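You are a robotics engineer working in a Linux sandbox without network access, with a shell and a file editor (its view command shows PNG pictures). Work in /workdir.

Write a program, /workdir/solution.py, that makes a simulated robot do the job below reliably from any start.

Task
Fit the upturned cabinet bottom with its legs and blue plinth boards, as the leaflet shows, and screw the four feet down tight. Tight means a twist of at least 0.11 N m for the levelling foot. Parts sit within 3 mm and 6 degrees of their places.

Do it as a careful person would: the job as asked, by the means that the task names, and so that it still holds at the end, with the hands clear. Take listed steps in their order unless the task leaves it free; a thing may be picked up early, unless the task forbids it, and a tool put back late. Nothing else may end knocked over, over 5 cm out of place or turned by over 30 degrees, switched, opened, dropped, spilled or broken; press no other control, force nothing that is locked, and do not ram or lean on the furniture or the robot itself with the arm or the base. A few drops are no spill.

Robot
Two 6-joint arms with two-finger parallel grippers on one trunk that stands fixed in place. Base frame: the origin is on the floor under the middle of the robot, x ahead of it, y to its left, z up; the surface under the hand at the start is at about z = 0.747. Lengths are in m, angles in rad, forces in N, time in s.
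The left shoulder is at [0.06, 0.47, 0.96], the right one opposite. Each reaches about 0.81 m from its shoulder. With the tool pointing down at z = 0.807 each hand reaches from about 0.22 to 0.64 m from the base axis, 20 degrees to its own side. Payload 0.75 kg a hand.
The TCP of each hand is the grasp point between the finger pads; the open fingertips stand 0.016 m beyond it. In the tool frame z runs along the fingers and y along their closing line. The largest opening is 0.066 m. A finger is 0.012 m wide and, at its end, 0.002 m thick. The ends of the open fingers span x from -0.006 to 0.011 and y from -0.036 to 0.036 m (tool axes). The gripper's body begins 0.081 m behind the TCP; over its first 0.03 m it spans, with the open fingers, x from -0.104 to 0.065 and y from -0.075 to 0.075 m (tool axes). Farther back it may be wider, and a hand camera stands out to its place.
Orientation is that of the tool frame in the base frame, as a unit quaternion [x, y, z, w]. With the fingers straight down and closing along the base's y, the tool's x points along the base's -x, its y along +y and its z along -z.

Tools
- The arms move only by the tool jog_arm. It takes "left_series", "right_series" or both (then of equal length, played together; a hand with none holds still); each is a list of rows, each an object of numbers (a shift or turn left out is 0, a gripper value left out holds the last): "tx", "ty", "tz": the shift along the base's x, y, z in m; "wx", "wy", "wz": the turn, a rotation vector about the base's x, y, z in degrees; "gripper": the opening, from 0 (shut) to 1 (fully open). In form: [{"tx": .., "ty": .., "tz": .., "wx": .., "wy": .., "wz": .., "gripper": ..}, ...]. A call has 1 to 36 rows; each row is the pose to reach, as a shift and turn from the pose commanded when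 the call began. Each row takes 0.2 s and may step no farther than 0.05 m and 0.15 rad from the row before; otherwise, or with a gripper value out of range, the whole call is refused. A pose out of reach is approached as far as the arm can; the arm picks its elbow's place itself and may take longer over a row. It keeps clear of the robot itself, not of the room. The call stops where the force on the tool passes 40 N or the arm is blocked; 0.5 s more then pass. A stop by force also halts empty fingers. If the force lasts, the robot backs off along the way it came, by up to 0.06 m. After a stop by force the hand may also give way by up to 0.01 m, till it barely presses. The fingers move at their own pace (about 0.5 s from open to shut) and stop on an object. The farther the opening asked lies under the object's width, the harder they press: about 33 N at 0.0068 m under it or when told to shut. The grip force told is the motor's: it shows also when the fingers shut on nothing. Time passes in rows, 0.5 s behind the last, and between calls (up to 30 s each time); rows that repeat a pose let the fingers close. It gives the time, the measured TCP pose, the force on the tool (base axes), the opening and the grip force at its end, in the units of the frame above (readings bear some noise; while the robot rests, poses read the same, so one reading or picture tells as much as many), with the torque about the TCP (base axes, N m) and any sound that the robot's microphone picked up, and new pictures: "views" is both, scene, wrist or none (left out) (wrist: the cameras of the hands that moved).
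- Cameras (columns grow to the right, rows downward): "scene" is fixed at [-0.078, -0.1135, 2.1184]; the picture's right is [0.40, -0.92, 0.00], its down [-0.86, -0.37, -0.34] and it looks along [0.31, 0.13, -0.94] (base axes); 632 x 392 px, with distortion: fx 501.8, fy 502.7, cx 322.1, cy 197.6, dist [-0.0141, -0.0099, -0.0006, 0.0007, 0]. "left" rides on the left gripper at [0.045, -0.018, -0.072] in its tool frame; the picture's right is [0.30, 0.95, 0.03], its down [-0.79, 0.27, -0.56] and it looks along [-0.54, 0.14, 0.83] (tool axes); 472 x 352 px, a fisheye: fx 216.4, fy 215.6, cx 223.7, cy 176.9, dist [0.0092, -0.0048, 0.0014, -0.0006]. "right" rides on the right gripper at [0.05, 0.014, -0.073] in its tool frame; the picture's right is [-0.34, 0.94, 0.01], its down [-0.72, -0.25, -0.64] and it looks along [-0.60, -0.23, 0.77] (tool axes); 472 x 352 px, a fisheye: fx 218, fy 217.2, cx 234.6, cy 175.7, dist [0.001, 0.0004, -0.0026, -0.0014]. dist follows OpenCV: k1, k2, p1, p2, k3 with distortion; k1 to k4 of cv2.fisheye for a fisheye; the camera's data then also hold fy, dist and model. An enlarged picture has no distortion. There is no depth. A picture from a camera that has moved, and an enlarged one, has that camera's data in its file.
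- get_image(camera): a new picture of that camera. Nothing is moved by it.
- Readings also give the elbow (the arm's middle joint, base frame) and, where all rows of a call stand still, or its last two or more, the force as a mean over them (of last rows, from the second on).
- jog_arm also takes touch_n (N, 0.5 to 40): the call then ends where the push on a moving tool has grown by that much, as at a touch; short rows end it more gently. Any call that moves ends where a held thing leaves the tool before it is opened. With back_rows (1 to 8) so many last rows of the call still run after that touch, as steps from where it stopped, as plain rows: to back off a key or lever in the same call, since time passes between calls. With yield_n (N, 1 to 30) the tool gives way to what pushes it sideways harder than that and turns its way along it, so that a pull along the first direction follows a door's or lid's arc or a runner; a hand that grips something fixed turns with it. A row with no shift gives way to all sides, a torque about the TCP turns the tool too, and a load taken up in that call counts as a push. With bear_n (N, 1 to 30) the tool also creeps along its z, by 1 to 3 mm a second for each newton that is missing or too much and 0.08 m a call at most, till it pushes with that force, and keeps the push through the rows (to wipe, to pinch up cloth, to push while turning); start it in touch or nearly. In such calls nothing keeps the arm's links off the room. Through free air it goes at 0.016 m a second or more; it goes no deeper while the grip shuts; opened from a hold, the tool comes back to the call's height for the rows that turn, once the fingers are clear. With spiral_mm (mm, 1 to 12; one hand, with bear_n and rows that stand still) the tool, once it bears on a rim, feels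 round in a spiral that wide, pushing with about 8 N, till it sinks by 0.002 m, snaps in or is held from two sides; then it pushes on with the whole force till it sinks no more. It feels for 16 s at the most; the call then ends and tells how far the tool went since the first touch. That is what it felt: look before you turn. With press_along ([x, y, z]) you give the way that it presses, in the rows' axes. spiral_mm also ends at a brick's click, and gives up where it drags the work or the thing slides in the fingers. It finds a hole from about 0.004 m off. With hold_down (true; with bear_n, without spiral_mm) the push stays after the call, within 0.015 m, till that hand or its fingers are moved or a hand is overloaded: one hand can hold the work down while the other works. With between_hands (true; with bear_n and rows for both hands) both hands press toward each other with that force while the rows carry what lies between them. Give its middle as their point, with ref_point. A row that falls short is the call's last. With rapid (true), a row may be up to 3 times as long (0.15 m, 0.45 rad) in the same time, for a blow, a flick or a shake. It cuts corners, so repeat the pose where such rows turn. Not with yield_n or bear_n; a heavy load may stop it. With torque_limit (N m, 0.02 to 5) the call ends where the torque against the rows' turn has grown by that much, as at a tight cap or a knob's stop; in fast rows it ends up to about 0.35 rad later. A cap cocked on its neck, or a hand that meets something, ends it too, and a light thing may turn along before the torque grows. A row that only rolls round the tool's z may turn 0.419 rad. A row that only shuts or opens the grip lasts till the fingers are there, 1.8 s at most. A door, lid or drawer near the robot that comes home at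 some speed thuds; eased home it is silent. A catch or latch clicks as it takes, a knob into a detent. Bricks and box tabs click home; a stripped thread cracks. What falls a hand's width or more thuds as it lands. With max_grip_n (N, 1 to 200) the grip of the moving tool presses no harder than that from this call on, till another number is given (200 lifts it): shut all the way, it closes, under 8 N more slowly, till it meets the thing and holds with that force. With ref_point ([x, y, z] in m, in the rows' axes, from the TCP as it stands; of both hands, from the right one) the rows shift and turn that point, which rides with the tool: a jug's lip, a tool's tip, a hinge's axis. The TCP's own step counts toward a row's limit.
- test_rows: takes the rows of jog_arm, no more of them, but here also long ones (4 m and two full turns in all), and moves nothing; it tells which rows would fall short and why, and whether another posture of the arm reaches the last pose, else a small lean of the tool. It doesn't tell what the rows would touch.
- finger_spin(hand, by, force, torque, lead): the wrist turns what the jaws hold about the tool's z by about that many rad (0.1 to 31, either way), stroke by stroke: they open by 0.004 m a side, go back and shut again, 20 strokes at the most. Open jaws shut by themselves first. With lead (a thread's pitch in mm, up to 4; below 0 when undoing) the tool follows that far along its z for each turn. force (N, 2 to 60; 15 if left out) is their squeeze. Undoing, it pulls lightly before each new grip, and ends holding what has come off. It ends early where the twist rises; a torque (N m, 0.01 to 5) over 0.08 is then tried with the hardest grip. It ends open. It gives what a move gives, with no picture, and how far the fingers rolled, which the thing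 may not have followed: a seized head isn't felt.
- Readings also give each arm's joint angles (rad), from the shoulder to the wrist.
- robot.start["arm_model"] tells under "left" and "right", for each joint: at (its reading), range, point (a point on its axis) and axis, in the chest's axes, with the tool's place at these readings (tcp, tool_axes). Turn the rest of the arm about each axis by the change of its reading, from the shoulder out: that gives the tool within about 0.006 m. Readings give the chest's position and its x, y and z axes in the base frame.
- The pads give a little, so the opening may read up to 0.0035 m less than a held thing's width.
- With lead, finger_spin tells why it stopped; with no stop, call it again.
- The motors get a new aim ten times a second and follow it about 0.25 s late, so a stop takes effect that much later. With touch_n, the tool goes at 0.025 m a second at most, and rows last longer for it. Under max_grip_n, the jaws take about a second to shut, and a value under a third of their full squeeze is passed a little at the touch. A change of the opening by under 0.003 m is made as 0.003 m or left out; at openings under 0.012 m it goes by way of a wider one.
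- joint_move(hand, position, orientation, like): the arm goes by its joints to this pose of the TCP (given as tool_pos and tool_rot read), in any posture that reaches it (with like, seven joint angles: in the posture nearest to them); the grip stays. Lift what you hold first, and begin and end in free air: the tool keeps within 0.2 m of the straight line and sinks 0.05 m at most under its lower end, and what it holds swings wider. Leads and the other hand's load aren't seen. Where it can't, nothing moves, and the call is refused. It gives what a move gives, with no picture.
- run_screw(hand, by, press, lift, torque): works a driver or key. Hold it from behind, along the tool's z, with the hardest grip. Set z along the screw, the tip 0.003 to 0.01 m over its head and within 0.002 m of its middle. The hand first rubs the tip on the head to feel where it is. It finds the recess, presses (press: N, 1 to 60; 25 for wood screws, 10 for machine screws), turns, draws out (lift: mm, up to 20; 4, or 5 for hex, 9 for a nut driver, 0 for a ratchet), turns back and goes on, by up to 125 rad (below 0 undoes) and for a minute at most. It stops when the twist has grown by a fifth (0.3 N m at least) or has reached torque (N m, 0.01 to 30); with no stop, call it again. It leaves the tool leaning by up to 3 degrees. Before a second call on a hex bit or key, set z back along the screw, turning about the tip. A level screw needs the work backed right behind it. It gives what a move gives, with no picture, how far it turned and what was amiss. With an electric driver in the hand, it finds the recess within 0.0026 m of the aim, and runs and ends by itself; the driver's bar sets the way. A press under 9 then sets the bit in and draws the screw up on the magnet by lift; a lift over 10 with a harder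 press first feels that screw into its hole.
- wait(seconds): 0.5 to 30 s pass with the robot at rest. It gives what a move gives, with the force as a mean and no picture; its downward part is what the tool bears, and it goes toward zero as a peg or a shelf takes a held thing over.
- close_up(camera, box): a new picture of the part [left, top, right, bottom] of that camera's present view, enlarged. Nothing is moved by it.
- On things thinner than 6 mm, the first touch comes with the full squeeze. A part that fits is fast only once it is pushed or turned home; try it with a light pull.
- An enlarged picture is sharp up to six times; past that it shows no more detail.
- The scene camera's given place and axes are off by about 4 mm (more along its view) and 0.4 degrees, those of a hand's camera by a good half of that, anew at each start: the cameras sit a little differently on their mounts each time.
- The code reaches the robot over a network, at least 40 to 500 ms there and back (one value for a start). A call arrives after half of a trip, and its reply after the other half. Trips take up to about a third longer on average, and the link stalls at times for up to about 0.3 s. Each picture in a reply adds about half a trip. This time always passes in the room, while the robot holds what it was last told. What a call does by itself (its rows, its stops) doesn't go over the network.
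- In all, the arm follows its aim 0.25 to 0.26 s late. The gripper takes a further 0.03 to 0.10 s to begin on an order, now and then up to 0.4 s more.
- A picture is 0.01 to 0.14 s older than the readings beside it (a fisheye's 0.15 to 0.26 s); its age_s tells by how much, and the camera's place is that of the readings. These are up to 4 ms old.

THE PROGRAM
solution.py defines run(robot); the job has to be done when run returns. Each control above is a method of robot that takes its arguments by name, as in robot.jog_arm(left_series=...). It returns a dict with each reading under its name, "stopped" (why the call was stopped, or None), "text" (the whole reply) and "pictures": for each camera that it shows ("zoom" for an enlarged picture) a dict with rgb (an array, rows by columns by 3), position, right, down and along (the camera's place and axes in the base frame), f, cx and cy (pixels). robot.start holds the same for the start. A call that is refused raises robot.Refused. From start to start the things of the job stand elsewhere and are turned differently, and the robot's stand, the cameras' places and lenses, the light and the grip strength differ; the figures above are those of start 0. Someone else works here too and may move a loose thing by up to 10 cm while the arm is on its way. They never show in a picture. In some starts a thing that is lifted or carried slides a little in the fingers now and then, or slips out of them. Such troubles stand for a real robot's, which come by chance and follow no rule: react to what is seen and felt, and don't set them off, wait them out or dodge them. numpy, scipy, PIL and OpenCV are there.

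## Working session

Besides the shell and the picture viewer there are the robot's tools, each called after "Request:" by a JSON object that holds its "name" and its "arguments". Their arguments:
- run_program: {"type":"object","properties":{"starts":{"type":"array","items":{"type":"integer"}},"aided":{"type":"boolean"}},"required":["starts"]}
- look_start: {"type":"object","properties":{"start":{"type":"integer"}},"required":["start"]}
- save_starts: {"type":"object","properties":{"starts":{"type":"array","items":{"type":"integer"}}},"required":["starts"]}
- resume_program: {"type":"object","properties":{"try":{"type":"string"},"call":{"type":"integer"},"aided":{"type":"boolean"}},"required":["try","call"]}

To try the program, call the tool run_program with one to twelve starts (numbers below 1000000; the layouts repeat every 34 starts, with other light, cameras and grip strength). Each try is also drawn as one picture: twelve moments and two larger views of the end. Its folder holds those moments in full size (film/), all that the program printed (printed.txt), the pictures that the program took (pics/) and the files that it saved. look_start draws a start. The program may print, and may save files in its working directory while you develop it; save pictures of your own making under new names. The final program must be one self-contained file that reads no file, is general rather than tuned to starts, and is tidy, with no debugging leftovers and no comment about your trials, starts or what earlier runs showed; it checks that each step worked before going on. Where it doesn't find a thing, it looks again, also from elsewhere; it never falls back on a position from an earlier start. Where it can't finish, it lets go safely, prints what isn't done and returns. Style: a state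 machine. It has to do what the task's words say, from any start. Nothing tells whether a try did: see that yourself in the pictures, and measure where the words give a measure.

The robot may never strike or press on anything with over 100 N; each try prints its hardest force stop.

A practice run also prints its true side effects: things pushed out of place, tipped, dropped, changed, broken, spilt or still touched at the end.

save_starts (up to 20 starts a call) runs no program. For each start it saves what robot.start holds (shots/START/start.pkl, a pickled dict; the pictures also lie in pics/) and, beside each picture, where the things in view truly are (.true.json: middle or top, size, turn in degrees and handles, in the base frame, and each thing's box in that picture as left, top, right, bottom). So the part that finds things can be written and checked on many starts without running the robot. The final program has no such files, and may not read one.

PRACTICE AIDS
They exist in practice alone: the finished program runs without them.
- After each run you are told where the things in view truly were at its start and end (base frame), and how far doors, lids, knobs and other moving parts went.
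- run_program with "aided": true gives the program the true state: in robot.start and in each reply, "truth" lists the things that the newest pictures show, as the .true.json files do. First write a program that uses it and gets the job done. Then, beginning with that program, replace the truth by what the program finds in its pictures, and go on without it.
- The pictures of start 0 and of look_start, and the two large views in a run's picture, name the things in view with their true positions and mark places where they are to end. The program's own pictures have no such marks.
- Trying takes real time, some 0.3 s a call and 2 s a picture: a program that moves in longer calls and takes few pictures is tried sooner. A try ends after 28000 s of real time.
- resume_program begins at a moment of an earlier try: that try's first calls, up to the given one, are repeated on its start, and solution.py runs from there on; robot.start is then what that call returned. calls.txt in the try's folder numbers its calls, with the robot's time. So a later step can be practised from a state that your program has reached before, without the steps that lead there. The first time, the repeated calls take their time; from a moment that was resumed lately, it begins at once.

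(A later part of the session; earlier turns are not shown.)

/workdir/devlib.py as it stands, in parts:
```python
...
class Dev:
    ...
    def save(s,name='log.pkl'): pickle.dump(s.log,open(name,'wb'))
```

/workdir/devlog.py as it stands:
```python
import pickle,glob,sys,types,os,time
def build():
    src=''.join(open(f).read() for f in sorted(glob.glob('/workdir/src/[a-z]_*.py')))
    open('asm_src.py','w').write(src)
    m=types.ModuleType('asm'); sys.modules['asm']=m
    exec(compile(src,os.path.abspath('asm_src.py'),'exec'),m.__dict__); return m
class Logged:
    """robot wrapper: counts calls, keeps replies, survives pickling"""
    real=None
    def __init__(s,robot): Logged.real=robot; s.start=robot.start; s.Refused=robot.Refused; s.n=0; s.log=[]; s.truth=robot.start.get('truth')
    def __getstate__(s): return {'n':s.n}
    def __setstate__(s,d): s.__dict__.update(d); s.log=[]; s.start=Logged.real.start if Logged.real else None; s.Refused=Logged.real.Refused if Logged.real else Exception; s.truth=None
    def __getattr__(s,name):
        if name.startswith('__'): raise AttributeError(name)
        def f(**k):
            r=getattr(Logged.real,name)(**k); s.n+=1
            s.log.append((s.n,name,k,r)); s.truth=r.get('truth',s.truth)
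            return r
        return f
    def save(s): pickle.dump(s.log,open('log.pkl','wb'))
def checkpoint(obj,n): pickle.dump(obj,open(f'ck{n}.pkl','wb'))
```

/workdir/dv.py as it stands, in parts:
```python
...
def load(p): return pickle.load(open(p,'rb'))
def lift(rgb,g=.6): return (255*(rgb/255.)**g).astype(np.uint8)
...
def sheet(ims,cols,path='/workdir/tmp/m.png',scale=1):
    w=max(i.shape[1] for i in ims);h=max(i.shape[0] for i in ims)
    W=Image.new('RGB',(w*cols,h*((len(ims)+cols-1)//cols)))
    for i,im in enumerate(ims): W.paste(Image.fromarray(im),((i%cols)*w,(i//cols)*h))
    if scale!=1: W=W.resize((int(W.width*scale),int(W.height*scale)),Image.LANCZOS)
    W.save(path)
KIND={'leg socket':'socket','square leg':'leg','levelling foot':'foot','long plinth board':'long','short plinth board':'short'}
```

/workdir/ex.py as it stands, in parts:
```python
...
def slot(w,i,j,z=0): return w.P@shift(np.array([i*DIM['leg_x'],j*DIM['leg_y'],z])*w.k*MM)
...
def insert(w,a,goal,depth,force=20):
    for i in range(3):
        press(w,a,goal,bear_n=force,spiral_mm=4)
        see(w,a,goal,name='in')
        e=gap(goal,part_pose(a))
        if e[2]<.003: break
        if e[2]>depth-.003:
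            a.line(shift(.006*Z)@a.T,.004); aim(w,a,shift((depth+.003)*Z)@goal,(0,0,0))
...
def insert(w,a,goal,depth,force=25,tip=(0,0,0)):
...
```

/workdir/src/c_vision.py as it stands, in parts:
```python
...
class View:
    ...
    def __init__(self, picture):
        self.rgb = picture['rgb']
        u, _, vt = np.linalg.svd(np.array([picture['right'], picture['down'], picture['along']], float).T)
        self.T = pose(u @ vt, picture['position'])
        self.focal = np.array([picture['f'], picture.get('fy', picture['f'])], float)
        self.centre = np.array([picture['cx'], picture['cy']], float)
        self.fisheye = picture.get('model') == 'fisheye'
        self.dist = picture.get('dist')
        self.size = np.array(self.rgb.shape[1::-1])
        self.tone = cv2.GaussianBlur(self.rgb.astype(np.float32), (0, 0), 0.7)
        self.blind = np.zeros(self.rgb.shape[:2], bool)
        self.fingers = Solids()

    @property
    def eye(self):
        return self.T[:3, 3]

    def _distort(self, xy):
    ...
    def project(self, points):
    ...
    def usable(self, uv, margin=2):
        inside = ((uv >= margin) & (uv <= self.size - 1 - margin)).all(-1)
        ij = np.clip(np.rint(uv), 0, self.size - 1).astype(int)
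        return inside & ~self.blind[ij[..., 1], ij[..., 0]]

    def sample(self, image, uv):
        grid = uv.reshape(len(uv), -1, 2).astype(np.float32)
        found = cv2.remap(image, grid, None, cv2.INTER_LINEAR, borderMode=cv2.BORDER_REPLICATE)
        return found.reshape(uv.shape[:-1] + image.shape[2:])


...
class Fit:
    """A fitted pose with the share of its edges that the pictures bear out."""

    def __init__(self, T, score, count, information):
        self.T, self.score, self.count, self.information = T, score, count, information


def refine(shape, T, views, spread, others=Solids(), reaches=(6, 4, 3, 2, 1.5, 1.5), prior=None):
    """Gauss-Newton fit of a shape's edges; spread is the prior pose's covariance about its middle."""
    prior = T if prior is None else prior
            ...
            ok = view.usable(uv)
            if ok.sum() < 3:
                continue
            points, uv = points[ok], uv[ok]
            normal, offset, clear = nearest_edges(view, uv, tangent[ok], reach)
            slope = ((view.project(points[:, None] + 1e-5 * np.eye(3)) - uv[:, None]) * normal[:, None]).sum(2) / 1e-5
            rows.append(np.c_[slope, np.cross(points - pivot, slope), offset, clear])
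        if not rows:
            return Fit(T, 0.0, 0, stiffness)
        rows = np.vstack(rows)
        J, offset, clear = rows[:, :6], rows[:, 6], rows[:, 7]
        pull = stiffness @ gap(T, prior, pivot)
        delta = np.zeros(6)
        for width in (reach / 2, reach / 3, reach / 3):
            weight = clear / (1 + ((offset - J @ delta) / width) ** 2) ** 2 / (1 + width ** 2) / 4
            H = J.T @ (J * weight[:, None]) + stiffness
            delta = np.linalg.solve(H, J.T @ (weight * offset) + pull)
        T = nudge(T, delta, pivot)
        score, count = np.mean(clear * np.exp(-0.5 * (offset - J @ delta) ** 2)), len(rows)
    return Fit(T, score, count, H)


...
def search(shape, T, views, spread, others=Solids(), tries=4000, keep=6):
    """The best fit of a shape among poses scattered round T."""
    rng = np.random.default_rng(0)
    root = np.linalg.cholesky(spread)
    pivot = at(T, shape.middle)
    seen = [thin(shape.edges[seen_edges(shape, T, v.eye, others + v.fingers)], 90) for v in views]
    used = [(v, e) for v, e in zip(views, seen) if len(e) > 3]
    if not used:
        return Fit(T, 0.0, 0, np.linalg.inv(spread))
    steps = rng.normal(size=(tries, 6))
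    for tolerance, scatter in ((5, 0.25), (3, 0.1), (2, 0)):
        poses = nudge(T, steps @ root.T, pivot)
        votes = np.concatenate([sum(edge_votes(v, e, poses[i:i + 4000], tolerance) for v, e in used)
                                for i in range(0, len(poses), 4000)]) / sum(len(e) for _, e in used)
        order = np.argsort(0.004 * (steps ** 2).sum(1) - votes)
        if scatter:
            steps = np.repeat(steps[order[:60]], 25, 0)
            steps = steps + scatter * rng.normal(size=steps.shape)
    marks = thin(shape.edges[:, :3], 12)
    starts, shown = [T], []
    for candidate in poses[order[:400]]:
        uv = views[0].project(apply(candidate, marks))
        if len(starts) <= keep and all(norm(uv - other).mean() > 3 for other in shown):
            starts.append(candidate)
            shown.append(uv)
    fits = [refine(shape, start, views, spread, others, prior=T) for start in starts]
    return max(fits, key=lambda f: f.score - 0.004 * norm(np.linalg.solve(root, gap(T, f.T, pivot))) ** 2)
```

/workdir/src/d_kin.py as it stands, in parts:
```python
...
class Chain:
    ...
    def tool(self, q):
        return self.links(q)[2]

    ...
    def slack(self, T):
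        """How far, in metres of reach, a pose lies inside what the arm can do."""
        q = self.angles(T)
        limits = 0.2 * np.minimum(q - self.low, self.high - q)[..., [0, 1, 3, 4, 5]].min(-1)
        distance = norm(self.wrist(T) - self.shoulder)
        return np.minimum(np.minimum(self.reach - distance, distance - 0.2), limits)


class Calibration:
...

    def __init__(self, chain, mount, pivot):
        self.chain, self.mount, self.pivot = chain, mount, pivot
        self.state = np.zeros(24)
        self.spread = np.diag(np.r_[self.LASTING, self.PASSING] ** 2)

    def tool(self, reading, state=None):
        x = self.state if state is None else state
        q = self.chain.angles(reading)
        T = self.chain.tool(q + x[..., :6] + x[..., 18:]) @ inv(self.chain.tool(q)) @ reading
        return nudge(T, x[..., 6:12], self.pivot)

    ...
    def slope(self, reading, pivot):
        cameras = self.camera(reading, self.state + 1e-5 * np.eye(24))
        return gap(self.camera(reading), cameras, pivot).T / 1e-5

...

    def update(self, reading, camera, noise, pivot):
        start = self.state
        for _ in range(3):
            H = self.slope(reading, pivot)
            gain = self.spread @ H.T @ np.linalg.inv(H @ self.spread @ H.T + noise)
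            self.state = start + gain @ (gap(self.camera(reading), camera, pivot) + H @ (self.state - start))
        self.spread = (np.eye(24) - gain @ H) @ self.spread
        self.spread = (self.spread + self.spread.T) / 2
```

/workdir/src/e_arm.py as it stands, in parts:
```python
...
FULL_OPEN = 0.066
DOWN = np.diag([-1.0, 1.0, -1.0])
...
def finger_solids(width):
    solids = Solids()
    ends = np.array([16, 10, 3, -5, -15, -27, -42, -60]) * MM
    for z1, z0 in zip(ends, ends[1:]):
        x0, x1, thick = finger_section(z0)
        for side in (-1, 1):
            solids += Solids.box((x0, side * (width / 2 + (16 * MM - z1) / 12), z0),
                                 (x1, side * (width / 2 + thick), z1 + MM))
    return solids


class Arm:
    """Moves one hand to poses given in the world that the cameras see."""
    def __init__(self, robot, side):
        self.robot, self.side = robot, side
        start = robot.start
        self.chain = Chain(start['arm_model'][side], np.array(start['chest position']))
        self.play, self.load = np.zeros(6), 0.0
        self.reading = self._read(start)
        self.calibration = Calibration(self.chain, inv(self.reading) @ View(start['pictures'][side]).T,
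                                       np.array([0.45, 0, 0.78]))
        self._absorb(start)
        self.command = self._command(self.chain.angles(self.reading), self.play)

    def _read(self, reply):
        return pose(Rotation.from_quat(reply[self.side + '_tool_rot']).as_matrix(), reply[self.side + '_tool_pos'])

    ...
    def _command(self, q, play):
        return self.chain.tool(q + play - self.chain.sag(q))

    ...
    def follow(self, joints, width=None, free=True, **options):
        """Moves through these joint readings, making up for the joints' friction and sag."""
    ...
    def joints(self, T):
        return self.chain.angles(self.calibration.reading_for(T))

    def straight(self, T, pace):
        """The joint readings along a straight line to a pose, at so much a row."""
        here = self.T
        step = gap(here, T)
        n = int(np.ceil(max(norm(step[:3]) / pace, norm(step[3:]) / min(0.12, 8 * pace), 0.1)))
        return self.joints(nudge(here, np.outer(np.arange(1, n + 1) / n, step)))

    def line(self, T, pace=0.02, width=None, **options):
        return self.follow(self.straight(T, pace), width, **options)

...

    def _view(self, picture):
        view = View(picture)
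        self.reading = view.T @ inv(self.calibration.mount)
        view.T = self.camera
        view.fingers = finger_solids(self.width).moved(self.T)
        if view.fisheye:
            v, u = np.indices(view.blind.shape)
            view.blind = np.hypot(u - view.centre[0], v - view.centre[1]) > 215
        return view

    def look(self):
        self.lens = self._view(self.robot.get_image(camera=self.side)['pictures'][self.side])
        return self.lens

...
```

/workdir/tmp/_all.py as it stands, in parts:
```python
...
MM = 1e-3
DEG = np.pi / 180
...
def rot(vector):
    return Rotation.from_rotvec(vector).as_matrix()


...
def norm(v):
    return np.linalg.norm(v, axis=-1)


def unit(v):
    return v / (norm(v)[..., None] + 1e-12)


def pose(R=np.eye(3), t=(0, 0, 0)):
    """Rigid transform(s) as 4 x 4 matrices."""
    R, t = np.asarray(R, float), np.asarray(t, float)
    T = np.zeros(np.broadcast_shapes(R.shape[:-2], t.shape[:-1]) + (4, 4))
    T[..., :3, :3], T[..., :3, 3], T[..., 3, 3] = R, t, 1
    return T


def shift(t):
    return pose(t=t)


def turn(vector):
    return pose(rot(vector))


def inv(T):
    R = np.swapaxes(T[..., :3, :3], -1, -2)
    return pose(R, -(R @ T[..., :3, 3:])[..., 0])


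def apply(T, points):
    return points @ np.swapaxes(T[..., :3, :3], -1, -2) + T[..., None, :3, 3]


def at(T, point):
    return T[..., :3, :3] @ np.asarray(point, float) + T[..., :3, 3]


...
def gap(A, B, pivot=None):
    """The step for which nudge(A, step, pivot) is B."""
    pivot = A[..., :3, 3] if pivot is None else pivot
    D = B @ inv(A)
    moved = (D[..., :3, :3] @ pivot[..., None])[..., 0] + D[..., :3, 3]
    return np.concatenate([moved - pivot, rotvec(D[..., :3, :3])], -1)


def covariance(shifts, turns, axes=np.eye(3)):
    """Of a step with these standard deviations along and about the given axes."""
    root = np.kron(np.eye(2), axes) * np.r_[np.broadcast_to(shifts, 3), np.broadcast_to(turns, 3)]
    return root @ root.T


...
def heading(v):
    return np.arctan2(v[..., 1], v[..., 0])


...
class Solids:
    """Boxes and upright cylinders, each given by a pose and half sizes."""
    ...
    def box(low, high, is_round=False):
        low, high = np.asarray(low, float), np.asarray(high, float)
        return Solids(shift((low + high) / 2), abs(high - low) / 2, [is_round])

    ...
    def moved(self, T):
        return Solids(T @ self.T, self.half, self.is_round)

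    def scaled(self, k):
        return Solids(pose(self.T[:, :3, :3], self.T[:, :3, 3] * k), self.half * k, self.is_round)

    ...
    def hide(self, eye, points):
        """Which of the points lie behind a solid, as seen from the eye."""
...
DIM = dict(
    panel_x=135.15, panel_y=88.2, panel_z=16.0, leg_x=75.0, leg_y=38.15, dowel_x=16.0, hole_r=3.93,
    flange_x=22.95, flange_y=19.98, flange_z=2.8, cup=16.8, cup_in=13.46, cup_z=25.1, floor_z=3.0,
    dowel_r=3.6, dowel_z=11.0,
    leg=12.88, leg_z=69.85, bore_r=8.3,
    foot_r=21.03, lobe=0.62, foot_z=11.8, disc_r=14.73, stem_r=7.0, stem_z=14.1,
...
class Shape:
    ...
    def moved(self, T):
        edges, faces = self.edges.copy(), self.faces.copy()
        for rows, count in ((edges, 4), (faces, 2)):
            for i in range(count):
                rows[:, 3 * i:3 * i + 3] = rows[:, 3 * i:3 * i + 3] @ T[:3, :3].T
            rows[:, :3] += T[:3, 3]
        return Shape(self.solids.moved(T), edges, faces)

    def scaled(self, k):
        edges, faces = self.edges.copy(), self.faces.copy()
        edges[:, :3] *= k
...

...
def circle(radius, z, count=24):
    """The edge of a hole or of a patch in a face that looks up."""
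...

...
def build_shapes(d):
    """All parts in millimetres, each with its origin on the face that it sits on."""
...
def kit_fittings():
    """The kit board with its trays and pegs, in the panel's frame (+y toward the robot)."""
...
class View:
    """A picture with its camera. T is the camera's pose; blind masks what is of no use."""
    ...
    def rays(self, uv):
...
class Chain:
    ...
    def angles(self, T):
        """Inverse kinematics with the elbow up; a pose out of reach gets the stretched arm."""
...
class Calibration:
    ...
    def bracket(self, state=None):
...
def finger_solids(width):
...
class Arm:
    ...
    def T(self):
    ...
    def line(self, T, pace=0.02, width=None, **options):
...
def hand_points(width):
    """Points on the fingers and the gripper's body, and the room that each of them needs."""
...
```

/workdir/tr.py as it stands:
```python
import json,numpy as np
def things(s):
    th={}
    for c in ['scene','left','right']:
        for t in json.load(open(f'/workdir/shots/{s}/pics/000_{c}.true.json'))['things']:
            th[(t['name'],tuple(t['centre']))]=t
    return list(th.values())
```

```bash
cd /workdir; cat > tmp/m1.py <<'E'
exec(open('/workdir/dv.py').read())
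ims=[]
for s in (0,3,7):
    st=load(f'shots/{s}/start.pkl')
    for h in ('left','right'):
        v=View(st['pictures'][h]); T=pose(Rotation.from_quat(st[h+'_tool_rot']).as_matrix(),st[h+'_tool_pos'])
        f=finger_solids(st[h+'_gripper_width']).moved(T)
        uv=np.stack(np.indices((118,88)),-1).reshape(-1,2)*4+1.5
        t0=time.time();m=f.hide(v.eye,v.eye+v.rays(uv)).reshape(118,88).T; print(time.time()-t0, (inv(T)@v.T)[:3,3]*1e3,(inv(T)@v.T)[:3,2],T[:3,3])
        m=cv2.resize(m.astype(np.uint8),(472,352),interpolation=cv2.INTER_NEAREST)
        im=lift(v.rgb).copy(); c,_=cv2.findContours(m,cv2.RETR_LIST,cv2.CHAIN_APPROX_NONE); cv2.drawContours(im,c,-1,(255,0,0)); cv2.circle(im,tuple(v.centre.astype(int)),215,(0,255,0)); ims.append(im)
sheet(ims,2)
E
python tmp/m1.py
```

```text
0.022780895233154297 [ 44.6  -17.95 -73.43] [-0.54  0.14  0.83] [0.32 0.16 1.07]
0.020746469497680664 [ 50.96  14.04 -73.18] [-0.6  -0.23  0.77] [ 0.28 -0.06  1.04]
0.019633769989013672 [ 48.88  -6.64 -71.64] [-0.55  0.14  0.82] [0.33 0.13 1.03]
0.01932072639465332 [ 54.72  10.27 -72.25] [-0.64 -0.1   0.76] [ 0.32 -0.15  1.01]
0.019727468490600586 [ 49.41 -14.47 -71.32] [-0.64  0.15  0.75] [0.33 0.12 1.01]
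0.019338607788085938 [ 50.33  13.44 -70.78] [-0.55 -0.19  0.81] [ 0.39 -0.47  1.  ]
```

View /workdir/tmp/m.png

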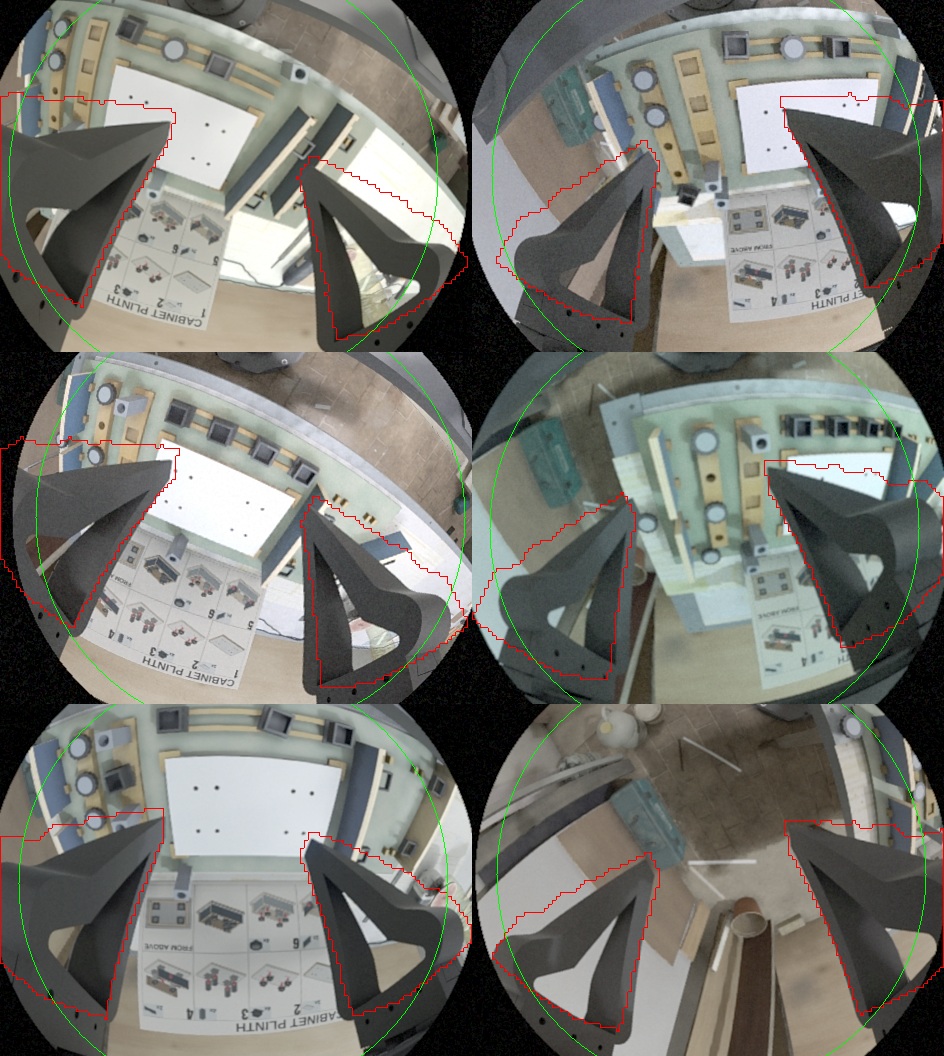

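```bash
cd /workdir; python - <<'E'
import re
p='src/e_arm.py'; s=open(p).read()
old=s[s.index("    def _view(self, picture):"):s.index("    def look(self):")]
new='''    def _view(self, picture):
        view = View(picture)
        view.arm = self
        view.reading = self.reading = view.T @ inv(self.calibration.mount)
        view.shade(finger_solids(self.width).moved(inv(self.calibration.bracket())))
        view.T = self.camera
        return view

'''
s=s.replace(old,new)
s=s.replace("""        self.command = self._command(self.chain.angles(self.reading), self.play)

    def _read""","""        self.command = self._command(self.chain.angles(self.reading), self.play)
        self.lens = self._view(start['pictures'][side])

    def _read""")
s=s.replace("""                                 (x1, side * (width / 2 + thick), z1 + MM))
    return solids""","""                                 (x1, side * (width / 2 + thick), z1 + MM))
    for side in (-1, 1):
        solids += Solids.box((-15 * MM, side * (width / 2 + 2 * MM), -81 * MM), (15 * MM, side * 75 * MM, -57 * MM))
    return solids""")
open(p,'w').write(s)
p='src/c_vision.py'; s=open(p).read()
s=s.replace("""        self.fingers = Solids()

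    @property
    def eye(self):
        return self.T[:3, 3]
""","""        self.riders = Solids()

    @property
    def eye(self):
        return self.T[:3, 3]

    @property
    def fingers(self):
        return self.riders.moved(self.T)

    def shade(self, riders):
        \"\"\"Notes the solids that ride with the camera, and the rim of a fisheye's picture.\"\"\"
        self.riders = riders
        if self.fisheye:
            v, u = np.indices(self.blind.shape)
            self.blind = np.hypot(u - self.size[0] / 2, v - self.size[1] / 2) > 222

    def hidden_by(self, solids):
        \"\"\"The mask of the pixels that these solids cover.\"\"\"
        uv = np.stack(np.indices(self.size[::-1] // 4)[::-1], -1) * 4 + 1.5
        mask = solids.hide(self.eye, self.eye + self.rays(uv.reshape(-1, 2))).reshape(uv.shape[:2])
        return cv2.resize(mask.astype(np.float32), tuple(self.size)) > 0.25
""")
open(p,'w').write(s)
E
cat > src/g_find.py <<'E'


# ---------------------------------------------------------------- finding the panel and the parts

def find_panel(view, shape, level):
    """The panel's pose: a pale rectangle with its holes, sought in the picture as seen from above."""
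    pitch, k = 3 * MM, shape.solids.half[0, 0] / DIM['panel_x']
    x, y = np.meshgrid(np.arange(0.05, 0.9, pitch), np.arange(-0.5, 0.7, pitch), indexing='ij')
    ground = np.stack([x, y, np.full_like(x, level)], -1)
    uv = view.project(ground)
    valid = (view.usable(uv) & (view.sample(view.hidden_by(view.fingers).astype(np.float32), uv) == 0)).astype(np.float32)
    top = view.sample(view.tone, uv)
    pale = np.log(np.maximum(1.5 * top.min(-1) - 0.5 * top.max(-1), 0) + 30)
    cells = np.stack(np.meshgrid(*[np.arange(-62, 63) * pitch / k] * 2, indexing='ij'), -1)

    def mean(image, region):
        region = region.astype(np.float32) / region.sum()
        share = cv2.filter2D(valid, -1, region, borderType=cv2.BORDER_CONSTANT)
        return cv2.filter2D(image * valid, -1, region, borderType=cv2.BORDER_CONSTANT) / np.maximum(share, 0.01), share

    yaws = np.arange(0, 180, 3) * DEG
    scores = []
    for yaw in yaws:
        outside = (abs(cells @ rot(yaw * Z)[:2, :2]) - [DIM['panel_x'], DIM['panel_y']]).max(-1)
        inner, _ = mean(pale, outside < -6)
        scatter = np.sqrt(np.maximum(mean(pale ** 2, outside < -6)[0] - inner ** 2, 0))
        border, share = mean(pale, (outside > 5) & (outside < 20))
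        scores.append(np.where(share > 0.45, (inner - border) / (scatter + 0.06) * np.sqrt(abs(share)), -1))
    best, which = np.max(scores, 0), np.argmax(scores, 0)
    peaks = np.argwhere(best == cv2.dilate(best, np.ones((15, 15))))
    peaks = peaks[np.argsort(-best[tuple(peaks.T)])[:3]]
    spread = covariance([8 * MM, 8 * MM, 15 * MM], [0.05, 0.05, 0.04])
    fits = [search(shape, pose(rot(yaws[which[i, j]] * Z), ground[i, j]), [view], spread, tries=12000)
            for i, j in peaks if best[i, j] >= best.max() / 2]
    return max(fits, key=lambda fit: fit.score * min(1, fit.count / 200), default=Fit(pose(), 0.0, 0, None))
E
cat > tmp/m2.py <<'E'
exec(open('/workdir/dv.py').read())
SH=build_shapes(DIM); sh=SH['panel'].scaled(.96*MM)
class R: pass
out={}
for s in range(40):
    r=R(); r.start=load(f'shots/{s}/start.pkl'); line=''
    for h in ('left','right'):
        a=Arm(r,h); t0=time.time(); f=find_panel(a.lens,sh,.775); out[s,h]=f
        line+=' %s %.2f %3d %s yaw %4.0f tilt %2.0f |'%(h[0],f.score,f.count,(f.T[:3,3]*1e3).astype(int),heading(f.T[:3,0])/DEG,np.arccos(f.T[2,2])/DEG)
    print(s,line,'%.1f'%(time.time()-t0))
pickle.dump({k:(f.T,f.score) for k,f in out.items()},open('tmp/panels.pkl','wb'))
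E
python tmp/m2.py
```

```text
0  l 0.95 262 [431  83 786] yaw   84 tilt  1 | r 0.96 205 [432  73 787] yaw   82 tilt  1 | 2.6
1  l 0.65 300 [543  74 769] yaw   65 tilt  5 | r 0.40 352 [ 728 -379  774] yaw  142 tilt  0 | 2.6
2  l 0.93 288 [455   7 774] yaw   77 tilt  2 | r 0.96 250 [465  20 780] yaw   78 tilt  1 | 2.5
3  l 0.95 302 [504 106 765] yaw   83 tilt  1 | r 0.34  73 [559  63 773] yaw   24 tilt  0 | 1.9
4  l 0.94 270 [438  85 781] yaw   91 tilt  2 | r 0.42 337 [ 831 -166  761] yaw -180 tilt  3 | 2.7
5  l 0.95 279 [455 118 784] yaw   93 tilt  2 | r 0.36 352 [ 873 -124  757] yaw    7 tilt  2 | 2.3
6  l 0.89 307 [462 146 764] yaw   89 tilt  2 | r 0.40 313 [ 687 -208  799] yaw  179 tilt  2 | 2.7
7  l 0.93 329 [398 178 763] yaw   99 tilt  3 | r 0.26 204 [ 606 -379  762] yaw   21 tilt  2 | 2.7
8  l 0.93 273 [432 -22 797] yaw   86 tilt  3 | r 0.37 352 [ 703 -329  757] yaw   18 tilt  1 | 2.0
9  l 0.95 283 [434 195 764] yaw   99 tilt  1 | r 0.80  93 [ 635 -264  776] yaw   18 tilt  0 | 2.3
10  l 0.21  61 [ 461 -103  784] yaw   95 tilt  1 | r 0.64 110 [547  51 768] yaw   19 tilt  1 | 1.9
11  l 0.88 228 [502  97 762] yaw   87 tilt  3 | r 0.49 352 [ 761 -230  793] yaw  176 tilt  3 | 2.5
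12  l 0.97 322 [468 144 779] yaw   87 tilt  2 | r 0.26  83 [531 115 775] yaw  108 tilt  0 | 2.7
13  l 0.39 247 [433 480 770] yaw   81 tilt  1 | r 0.24  61 [553 -47 774] yaw   24 tilt  0 | 1.9
14  l 0.94 279 [439  52 786] yaw   91 tilt  1 | r 0.30 352 [ 757 -336  773] yaw   17 tilt  1 | 2.7
15  l 0.89 287 [444  20 777] yaw   81 tilt  5 | r 0.34 137 [ 709 -242  772] yaw  172 tilt  1 | 2.3
16  l 0.90 308 [506  95 761] yaw   84 tilt  1 | r 0.41 352 [ 831 -190  766] yaw   -1 tilt  2 | 2.6
17  l 0.96 282 [499 213 763] yaw   88 tilt  2 | r 0.61  69 [582 143 773] yaw   22 tilt  0 | 1.9
18  l 0.93 289 [433 147 770] yaw  107 tilt  5 | r 0.68 195 [472 141 774] yaw   96 tilt  2 | 2.6
19  l 0.94 319 [393 201 778] yaw   95 tilt  0 | r 0.55 183 [710  25 772] yaw   97 tilt  5 | 2.6
20  l 0.93 251 [486 -14 770] yaw   96 tilt  1 | r 0.36 168 [513 -74 775] yaw   13 tilt  1 | 2.3
21  l 0.96 327 [424 166 755] yaw   94 tilt  1 | r 0.14 185 [461 130 775] yaw  123 tilt  1 | 2.3
22  l 0.92 344 [528 137 758] yaw   79 tilt  1 | r 0.54 229 [525 108 784] yaw   77 tilt  1 | 2.6
23  l 0.89 232 [465  41 785] yaw   92 tilt  2 | r 0.73 149 [485  53 793] yaw   91 tilt  2 | 2.6
24  l 0.94 304 [442 248 750] yaw   97 tilt  4 | r 0.35  94 [557 147 778] yaw   18 tilt  0 | 1.7
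25  l 0.96 299 [408  27 770] yaw   84 tilt  1 | r 0.58 238 [423  10 770] yaw   85 tilt  1 | 2.6
26  l 0.93 285 [513 199 776] yaw   84 tilt  2 | r 0.43 352 [860 -63 758] yaw    1 tilt  1 | 2.6
27  l 0.96 352 [437 163 775] yaw   89 tilt  3 | r 0.29 352 [ 698 -136  774] yaw   14 tilt  1 | 2.6
28  l 0.90 303 [468 131 782] yaw   83 tilt  2 | r 0.04 102 [577  16 774] yaw   21 tilt  0 | 2.4
29  l 0.94 275 [454 -18 780] yaw   80 tilt  3 | r 0.92 205 [442 -13 790] yaw   84 tilt  1 | 2.0
30  l 0.92 277 [504  88 769] yaw   90 tilt  5 | r 0.92 160 [530 106 773] yaw   81 tilt  1 | 2.4
31  l 0.92 336 [367 179 777] yaw  100 tilt  2 | r 0.29 205 [ 578 -327  776] yaw  100 tilt  0 | 2.7
32  l 0.93 305 [431 136 782] yaw   85 tilt  1 | r 0.90 203 [439 101 769] yaw   83 tilt  3 | 2.6
33  l 0.96 261 [473  82 774] yaw   76 tilt  3 | r 0.32 156 [502  28 777] yaw  111 tilt  0 | 2.5
34  l 0.93 225 [437  78 782] yaw   84 tilt  1 | r 0.94 174 [433  70 781] yaw   82 tilt  1 | 2.7
35  l 0.60 299 [532  79 767] yaw   65 tilt  5 | r 0.85 240 [599  22 781] yaw   53 tilt  2 | 2.4
36  l 0.96 234 [450   0 775] yaw   77 tilt  2 | r 0.63  97 [564 -56 773] yaw   17 tilt  0 | 2.2
37  l 0.92 283 [501 105 768] yaw   82 tilt  1 | r 0.37  41 [601  -5 774] yaw   24 tilt  0 | 2.0
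38  l 0.94 259 [438  86 785] yaw   91 tilt  1 | r 0.38 352 [ 820 -247  778] yaw   16 tilt  3 | 2.8
39  l 0.92 279 [455 123 787] yaw   92 tilt  2 | r 0.17 151 [520  16 773] yaw  114 tilt  0 | 2.4
```

```bash
cd /workdir; cat > tmp/m3.py <<'E'
exec(open('/workdir/dv.py').read())
from tr import things
PP=load('tmp/panels.pkl')
im=np.full((800,1300,3),255,np.uint8)
px=lambda p:(int(650-p[0]*1e3),int(400+p[1]*1e3))
for T,h in zip(kit_fittings().T,kit_fittings().half): cv2.rectangle(im,px((T[:3,3]-h)*MM*.96),px((T[:3,3]+h)*MM*.96),(150,200,150))
col=dict(socket=(0,0,0),leg=(120,120,120),foot=(255,0,0),long=(0,0,255),short=(0,180,255))
for s in range(34):
    P,sc=max(PP[s,'left'],PP[s,'right'] if s in(1,) else PP[s,'left'],key=lambda x:x[1])
    if s==1: P,sc=PP[35,'right']
    if sc<.8: continue
    P=pose(rot(heading(P[:3,0])*Z),P[:3,3])
    for t in things(s):
        p=at(inv(P),t['centre']); k=KIND[t['name']]
        cv2.circle(im,px(p),4,col[k],-1)
        if abs(p[0])>.37 or p[1]<-.13 or p[1]>.19 or t['tilt']>8: cv2.putText(im,str(s)+('t%d'%t['tilt'] if t['tilt']>8 else ''),px(p),0,.4,col[k])
        if k in('long','short'):
            d=inv(P)[:3,:3]@rot(t['yaw']*DEG*Z)@X*t['size'][0]/2; cv2.line(im,px(p-d),px(p+d),col[k])
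Image.fromarray(im).save('tmp/m.png')
E
PYTHONPATH=. python tmp/m3.py
```

```text
Traceback (most recent call last):
  File "/workdir/tmp/m3.py", line 1, in <module>
    exec(open('/workdir/dv.py').read())
    ~~~~^^^^^^^^^^^^^^^^^^^^^^^^^^^^^^^
  File "<string>", line 4, in <module>
  File "/workdir/tmp/_all.py", line 3, in <module>
    import cv2
ModuleNotFoundError: No module named 'cv2'
```

View /workdir/tmp/m.png

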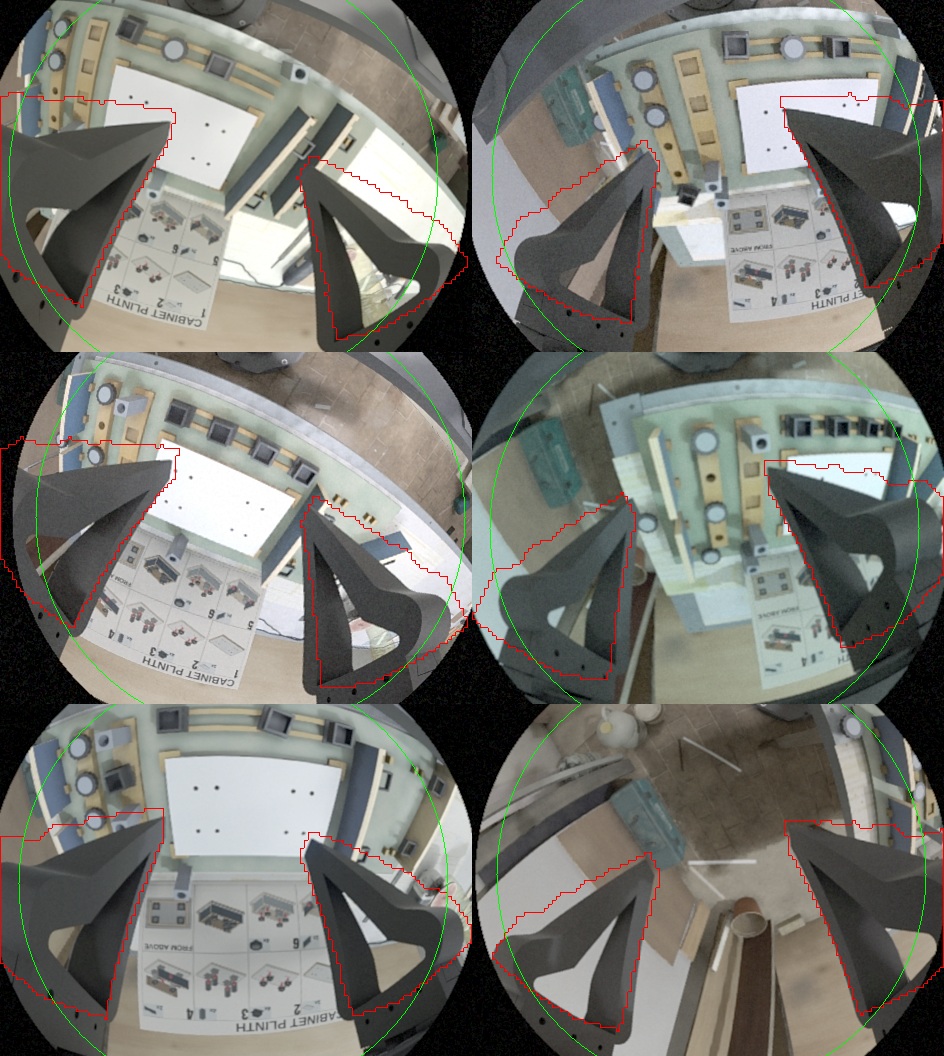

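```bash
cd /workdir; sed -i '1a sys.path.insert(0,"/workdir")' dv.py; python tmp/m3.py && python -c "
from PIL import Image
Image.open('/workdir/tmp/m.png').crop((50,130,1250,680)).save('/workdir/tmp/m.png')"
```

```text
(no output)
```

View /workdir/tmp/m.png

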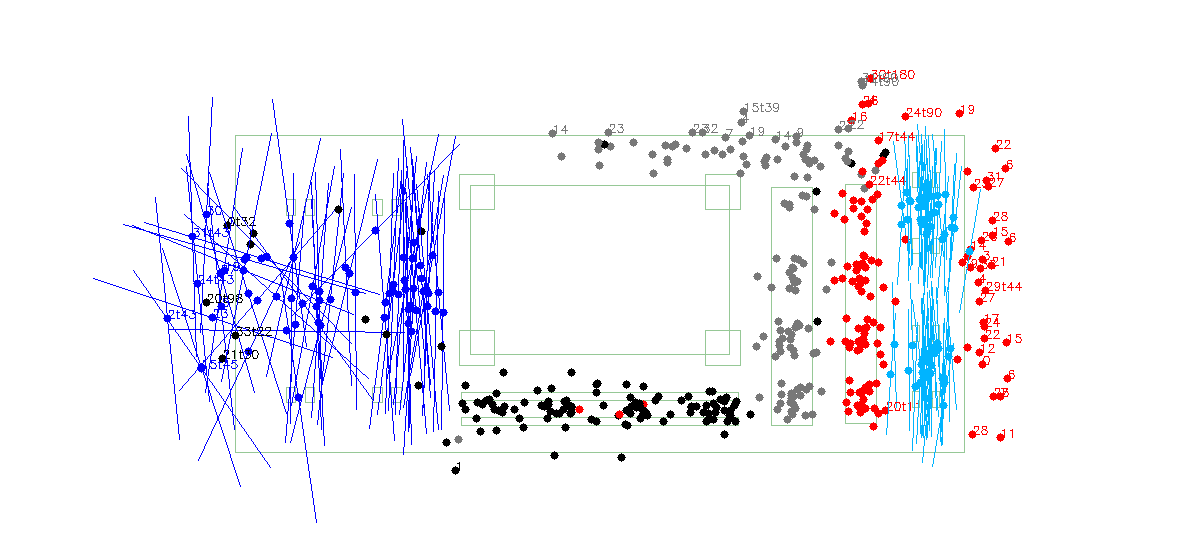

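```bash
cd /workdir; python - <<'E'
p='src/d_kin.py'; s=open(p).read()
old=s[s.index("    def update(self, reading, camera, noise, pivot):"):]
new='''    def update(self, reading, camera, noise, pivot):
        """Takes in a measured pose of the camera; gives the surprise in standard deviations."""
        start = self.state
        for _ in range(3):
            H = self.slope(reading, pivot)
            expected = H @ self.spread @ H.T + noise
            gain = self.spread @ H.T @ np.linalg.inv(expected)
            surprise = gap(self.camera(reading), camera, pivot) + H @ (self.state - start)
            self.state = start + gain @ surprise
        self.spread = (np.eye(24) - gain @ H) @ self.spread
        self.spread = (self.spread + self.spread.T) / 2
        return np.linalg.solve(np.linalg.cholesky(expected), surprise)
'''
s=s.replace(old,new)
s=s.replace("""    def __init__(self, chain, mount, pivot):
        self.chain, self.mount, self.pivot = chain, mount, pivot
        self.state = np.zeros(24)
""","""    PIVOT = np.array([0.45, 0.1, 0.78])

    def __init__(self, chain, mount):
        self.chain, self.mount = chain, mount
        self.reset()

    def reset(self):
        self.state = np.zeros(24)
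""").replace("self.pivot)","self.PIVOT)").replace("* 1e-3\n\n    PIVOT","* 1e-3\n    PIVOT")
open(p,'w').write(s)
p='src/e_arm.py'; s=open(p).read()
s=s.replace(""".T,
                                       np.array([0.45, 0, 0.78]))""",""".T)""")
s=s.replace('''    def line(self, T, pace=0.02''','''    def swing(self, T, riders, level, width=None):
        """Goes to a pose by the joints, keeping these points of the tool over a level on the way."""
        def raised(poses):
            return shift(np.maximum(level - apply(poses, riders)[..., 2].min(-1), 0)[..., None] * Z) @ poses
        here = self.T
        a, b = self.joints(raised(here)), self.joints(raised(T))
        n = int(abs(b - a) @ [17, 17, 12, 6, 6, 7] / 1.3) + 1
        across = self.calibration.tool(self.chain.tool(a + np.outer(np.arange(1, n + 1) / n, b - a)))
        return self.follow(np.r_[self.straight(raised(here), 0.02), self.joints(raised(across)),
                                 self.straight(T, 0.02, raised(T))], width)

    def vantage(self, target, distance, yaw):
        """A pose from which the camera has the target in the part of its picture that the fingers leave free."""
        mount = self.calibration.mount
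        outward = rot(heading(target - self.chain.shoulder) * Z) @ -Y
        R = rot(np.outer(np.arange(0, 61, 5) * DEG, outward)) @ rot(yaw * Z) @ DOWN
        poses = pose(R, target - R @ at(mount, distance * unit(np.array([0, -0.4, 1]))))
        return poses[np.minimum(self.slack(poses), 0.015).argmax()]

    def line(self, T, pace=0.02''')
s=s.replace('''    def straight(self, T, pace):
        """The joint readings along a straight line to a pose, at so much a row."""
        here = self.T
''','''    def straight(self, T, pace, start=None):
        """The joint readings along a straight line to a pose, at so much a row."""
        here = self.T if start is None else start
''')
open(p,'w').write(s)
E
cat > src/h_kit.py <<'E'


# ---------------------------------------------------------------- what is known of the work

class Part:
    def __init__(self, kind, T):
        self.kind, self.T = kind, T


class Slot:
    """Where a part belongs: its pose on the panel, how many turns of it fit, how deep it goes in,
    and the point of the part that enters first."""

    def __init__(self, name, kind, place, yaw, turns, depth, lead=(0, 0, 0)):
        self.name, self.kind, self.turns = name, kind, turns
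        self.place, self.yaw, self.depth, self.lead = np.array(place, float), yaw, depth, np.array(lead, float)
        self.filled = self.done = False


def list_slots():
    """The leaflet's steps in their order, each with its far row first."""
    d = DIM
    sides, rows = ((1, 'left'), (-1, 'right')), ((-1, 'far'), (1, 'near'))
    corners = [(f'{row} {side}', i * d['leg_x'], j * d['leg_y']) for j, row in rows for i, side in sides]
    leg_top = d['floor_z'] + d['leg_z']
    return ([Slot(n + ' socket', 'socket', (x, y, 0), 0, 2, d['dowel_z'], (0, 0, -d['dowel_z'])) for n, x, y in corners]
            + [Slot(n + ' leg', 'leg', (x, y, d['floor_z']), 0, 4, d['cup_z'] - d['floor_z']) for n, x, y in corners]
            + [Slot(n + ' long board', 'long', (0, j * (d['leg_y'] + d['collar_y']), 0), np.pi * (j > 0), 1,
                    leg_top - d['collar_low'], (0, d['collar_y'], d['collar_low'])) for j, n in rows]
            + [Slot(n + ' short board', 'short', (i * d['groove_x'], 0, 0), np.pi / 2, 2, d['board_z']) for i, n in sides]
            + [Slot(n + ' foot', 'foot', (x, y, leg_top), 0, 24, d['stem_z'], (0, 0, -d['stem_z']))
               for n, x, y in corners])


class Kit:
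    """The panel's pose P, the kit's scale k, the slots and the loose parts."""

    def __init__(self):
        self.models = build_shapes(DIM)
        self.slots, self.loose = list_slots(), []
        self.settle(pose(), 1.0)

    def settle(self, P, k):
        self.P, self.k = P, k
        self.shapes = {kind: shape.scaled(k * MM) for kind, shape in self.models.items()}

    def point(self, x, y, z=0):
        return at(self.P, np.array([x, y, z]) * self.k * MM)

    def home(self, slot):
        return self.P @ pose(rot(slot.yaw * Z), slot.place * self.k * MM)

    def work(self):
        """The panel with all that is fitted for good, as one shape."""
        back = inv(self.P)
        return sum((self.shapes[s.kind].moved(back @ self.home(s)) for s in self.slots if s.done), self.shapes['panel'])
E
cat > src/i_job.py <<'E'


# ---------------------------------------------------------------- the job

# Arm, point looked at (mm on the panel), distance and turn of the view against the panel.
STATIONS = (('left', 60, 70, 0.26, -45), ('left', 260, 20, 0.34, 10), ('left', 340, 20, 0.34, -70),
            ('right', -20, 20, 0.30, 0), ('right', -230, -30, 0.30, -10), ('right', -310, 40, 0.32, 70))
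SAFE_HEIGHT = 0.115


class Job:
    def __init__(self, robot):
        self.robot = robot
        self.arms = {side: Arm(robot, side) for side in ('left', 'right')}
        self.kit = Kit()
        self.arm = None
        self.level = 0.9
        self.sightings = []

    def use(self, arm):
        """Makes this arm the working one, and parks the other over its own side."""
        for other in self.arms.values():
            park = pose(rot(0.5 * np.sign(other.chain.shoulder[1]) * Z) @ DOWN,
                        other.chain.shoulder * [1, 1.2, 1] + [0.2, 0, 0.16])
            if other is not arm and norm(gap(other.T, park)[:3]) > 0.05:
                self.arm = other
                self.travel(park)
        self.arm = arm

    def travel(self, T, width=None):
        return self.arm.swing(T, hand_points(FULL_OPEN)[0], self.level, width)

    def sight_panel(self, view, fit):
        """Keeps a view of the panel for the calibration, if the fit is a good one."""
        if fit.score < 0.7 or fit.count < 120:
            return False
        T = fit.T if fit.T[1, 0] > 0 else fit.T @ turn(np.pi * Z)
        self.sightings.append((view, inv(T) @ view.T, self.kit.k, fit.noise()))
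        if len(self.sightings) == 1:
            self.kit.P = T
        self.calibrate()
        return True

    def calibrate(self):
        """Finds the panel's pose and the kit's scale that suit all sightings best, and both arms' errors."""
        def surprises(x):
            P, found, last = pose(rot(x[3] * Z), x[:3]), [[(x[4] - 1) / 0.1]], {}
            for arm in self.arms.values():
                arm.calibration.reset()
            for view, camera, k, noise in self.sightings:
                calibration, q = view.arm.calibration, view.arm.chain.angles(view.reading)
                calibration.moved(q - last.get(view.arm, q))
                last[view.arm] = q
                measured = P @ pose(camera[:3, :3], camera[:3, 3] * x[4] / k)
                found.append(calibration.update(view.reading, measured, noise, P[:3, 3]))
                view.T = calibration.camera(view.reading)
            return np.concatenate(found)
        P = self.kit.P
        x = least_squares(surprises, np.r_[P[:3, 3], heading(P[:3, 0]), self.kit.k], x_scale=0.01, max_nfev=4,
                          diff_step=1e-3).x
        surprises(x)
        self.kit.settle(pose(rot(x[3] * Z), x[:3]), x[4])
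        self.level = x[2] + SAFE_HEIGHT

    def seek_panel(self):
        for side, x, y in (('left', 0.45, 0.1), ('left', 0.58, 0.1), ('left', 0.45, 0.3), ('right', 0.45, -0.1)):
            self.use(self.arms[side])
            self.travel(self.arm.vantage(np.array([x, y, 0.775]), 0.38, 0), FULL_OPEN)
            view = self.arm.look()
            if self.sight_panel(view, find_panel(view, self.kit.shapes['panel'], 0.775)):
                return self.survey

    def survey(self):
        kit = self.kit
        self.views = [s[0] for s in self.sightings]
        for side, x, y, distance, yaw in STATIONS:
            self.use(self.arms[side])
            arm = self.arm
            self.travel(arm.vantage(kit.point(x, y), distance, heading(kit.P[:3, 0]) + (yaw - 90) * DEG), FULL_OPEN)
            view = arm.look()
            doubt = 2 * arm.calibration.doubt(arm.reading, kit.P[:3, 3])
            if not self.sight_panel(view, search(kit.shapes['panel'], kit.P, [view], doubt, tries=30000)):
                self.sight_panel(view, find_panel(view, kit.shapes['panel'], kit.P[2, 3]))
            self.views.append(view)
E
python - <<'E'
p='/workdir/src/c_vision.py'; s=open(p).read()
s=s.replace('''        self.T, self.score, self.count, self.information = T, score, count, information
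''','''        self.T, self.score, self.count, self.information = T, score, count, information

    def noise(self):
        return np.linalg.inv(self.information + 100 * np.eye(6)) / 2 + covariance(0.1 * MM, 3e-4)
''').replace("def __init__(self, T, score, count, information):","def __init__(self, T, score=0.0, count=0, information=np.zeros((6, 6))):")
s=s.replace("return Fit(T, 0.0, 0, stiffness)","return Fit(T)").replace("return Fit(T, score, count, H)","return Fit(T, score, count, H - stiffness)").replace("return Fit(T, 0.0, 0, np.linalg.inv(spread))","return Fit(T)")
open(p,'w').write(s)
p='/workdir/src/g_find.py'; s=open(p).read()
s=s.replace("Fit(pose(), 0.0, 0, None)","Fit(pose())")
open(p,'w').write(s)
E
cat > dev.py <<'E'
import sys; sys.path.insert(0,'/workdir')
import devlog,pickle,time,traceback
asm=devlog.build(); globals().update({k:v for k,v in asm.__dict__.items() if not k.startswith('__')})
from PIL import Image
np.set_printoptions(precision=2,suppress=True,linewidth=200)
exec(open('/workdir/dv.py').read().split('np.set_printoptions')[1].split('\n',1)[1])
U=np.array([1e3]*3+[57.3]*3)
def _slim(v):
    d=dict(v.__dict__); d.pop('maps',None); d.pop('tone',None); d.pop('paints',None); return d
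def _fat(v,d):
    v.__dict__.update(d); v.tone=cv2.GaussianBlur(v.rgb.astype(np.float32),(0,0),0.7)
View.__getstate__=_slim; View.__setstate__=_fat
E
cat > solution.py <<'E'
import sys; sys.path.insert(0,'/workdir')
from dev import *
def run(robot):
    R=devlog.Logged(robot); j=Job(R); t0=time.time()
    try:
        j.seek_panel()(); j.use(None)
    except Exception: traceback.print_exc(file=sys.stdout)
    th={(t['name'],tuple(t['centre'])):t for r in [robot.start]+[e[3] for e in R.log] for t in r.get('truth',[])}
    j.truth=list(th.values())
    print('k %.3f true %.3f'%(j.kit.k,np.mean([t['size'][0] for t in j.truth if t['name'].startswith('long')])/.2535),len(j.sightings),len(th),j.kit.P[:3,3]*1e3,t0,time.time()-t0)
    pickle.dump(j,open('job.pkl','wb'))
E
```

```text
(no output)
```

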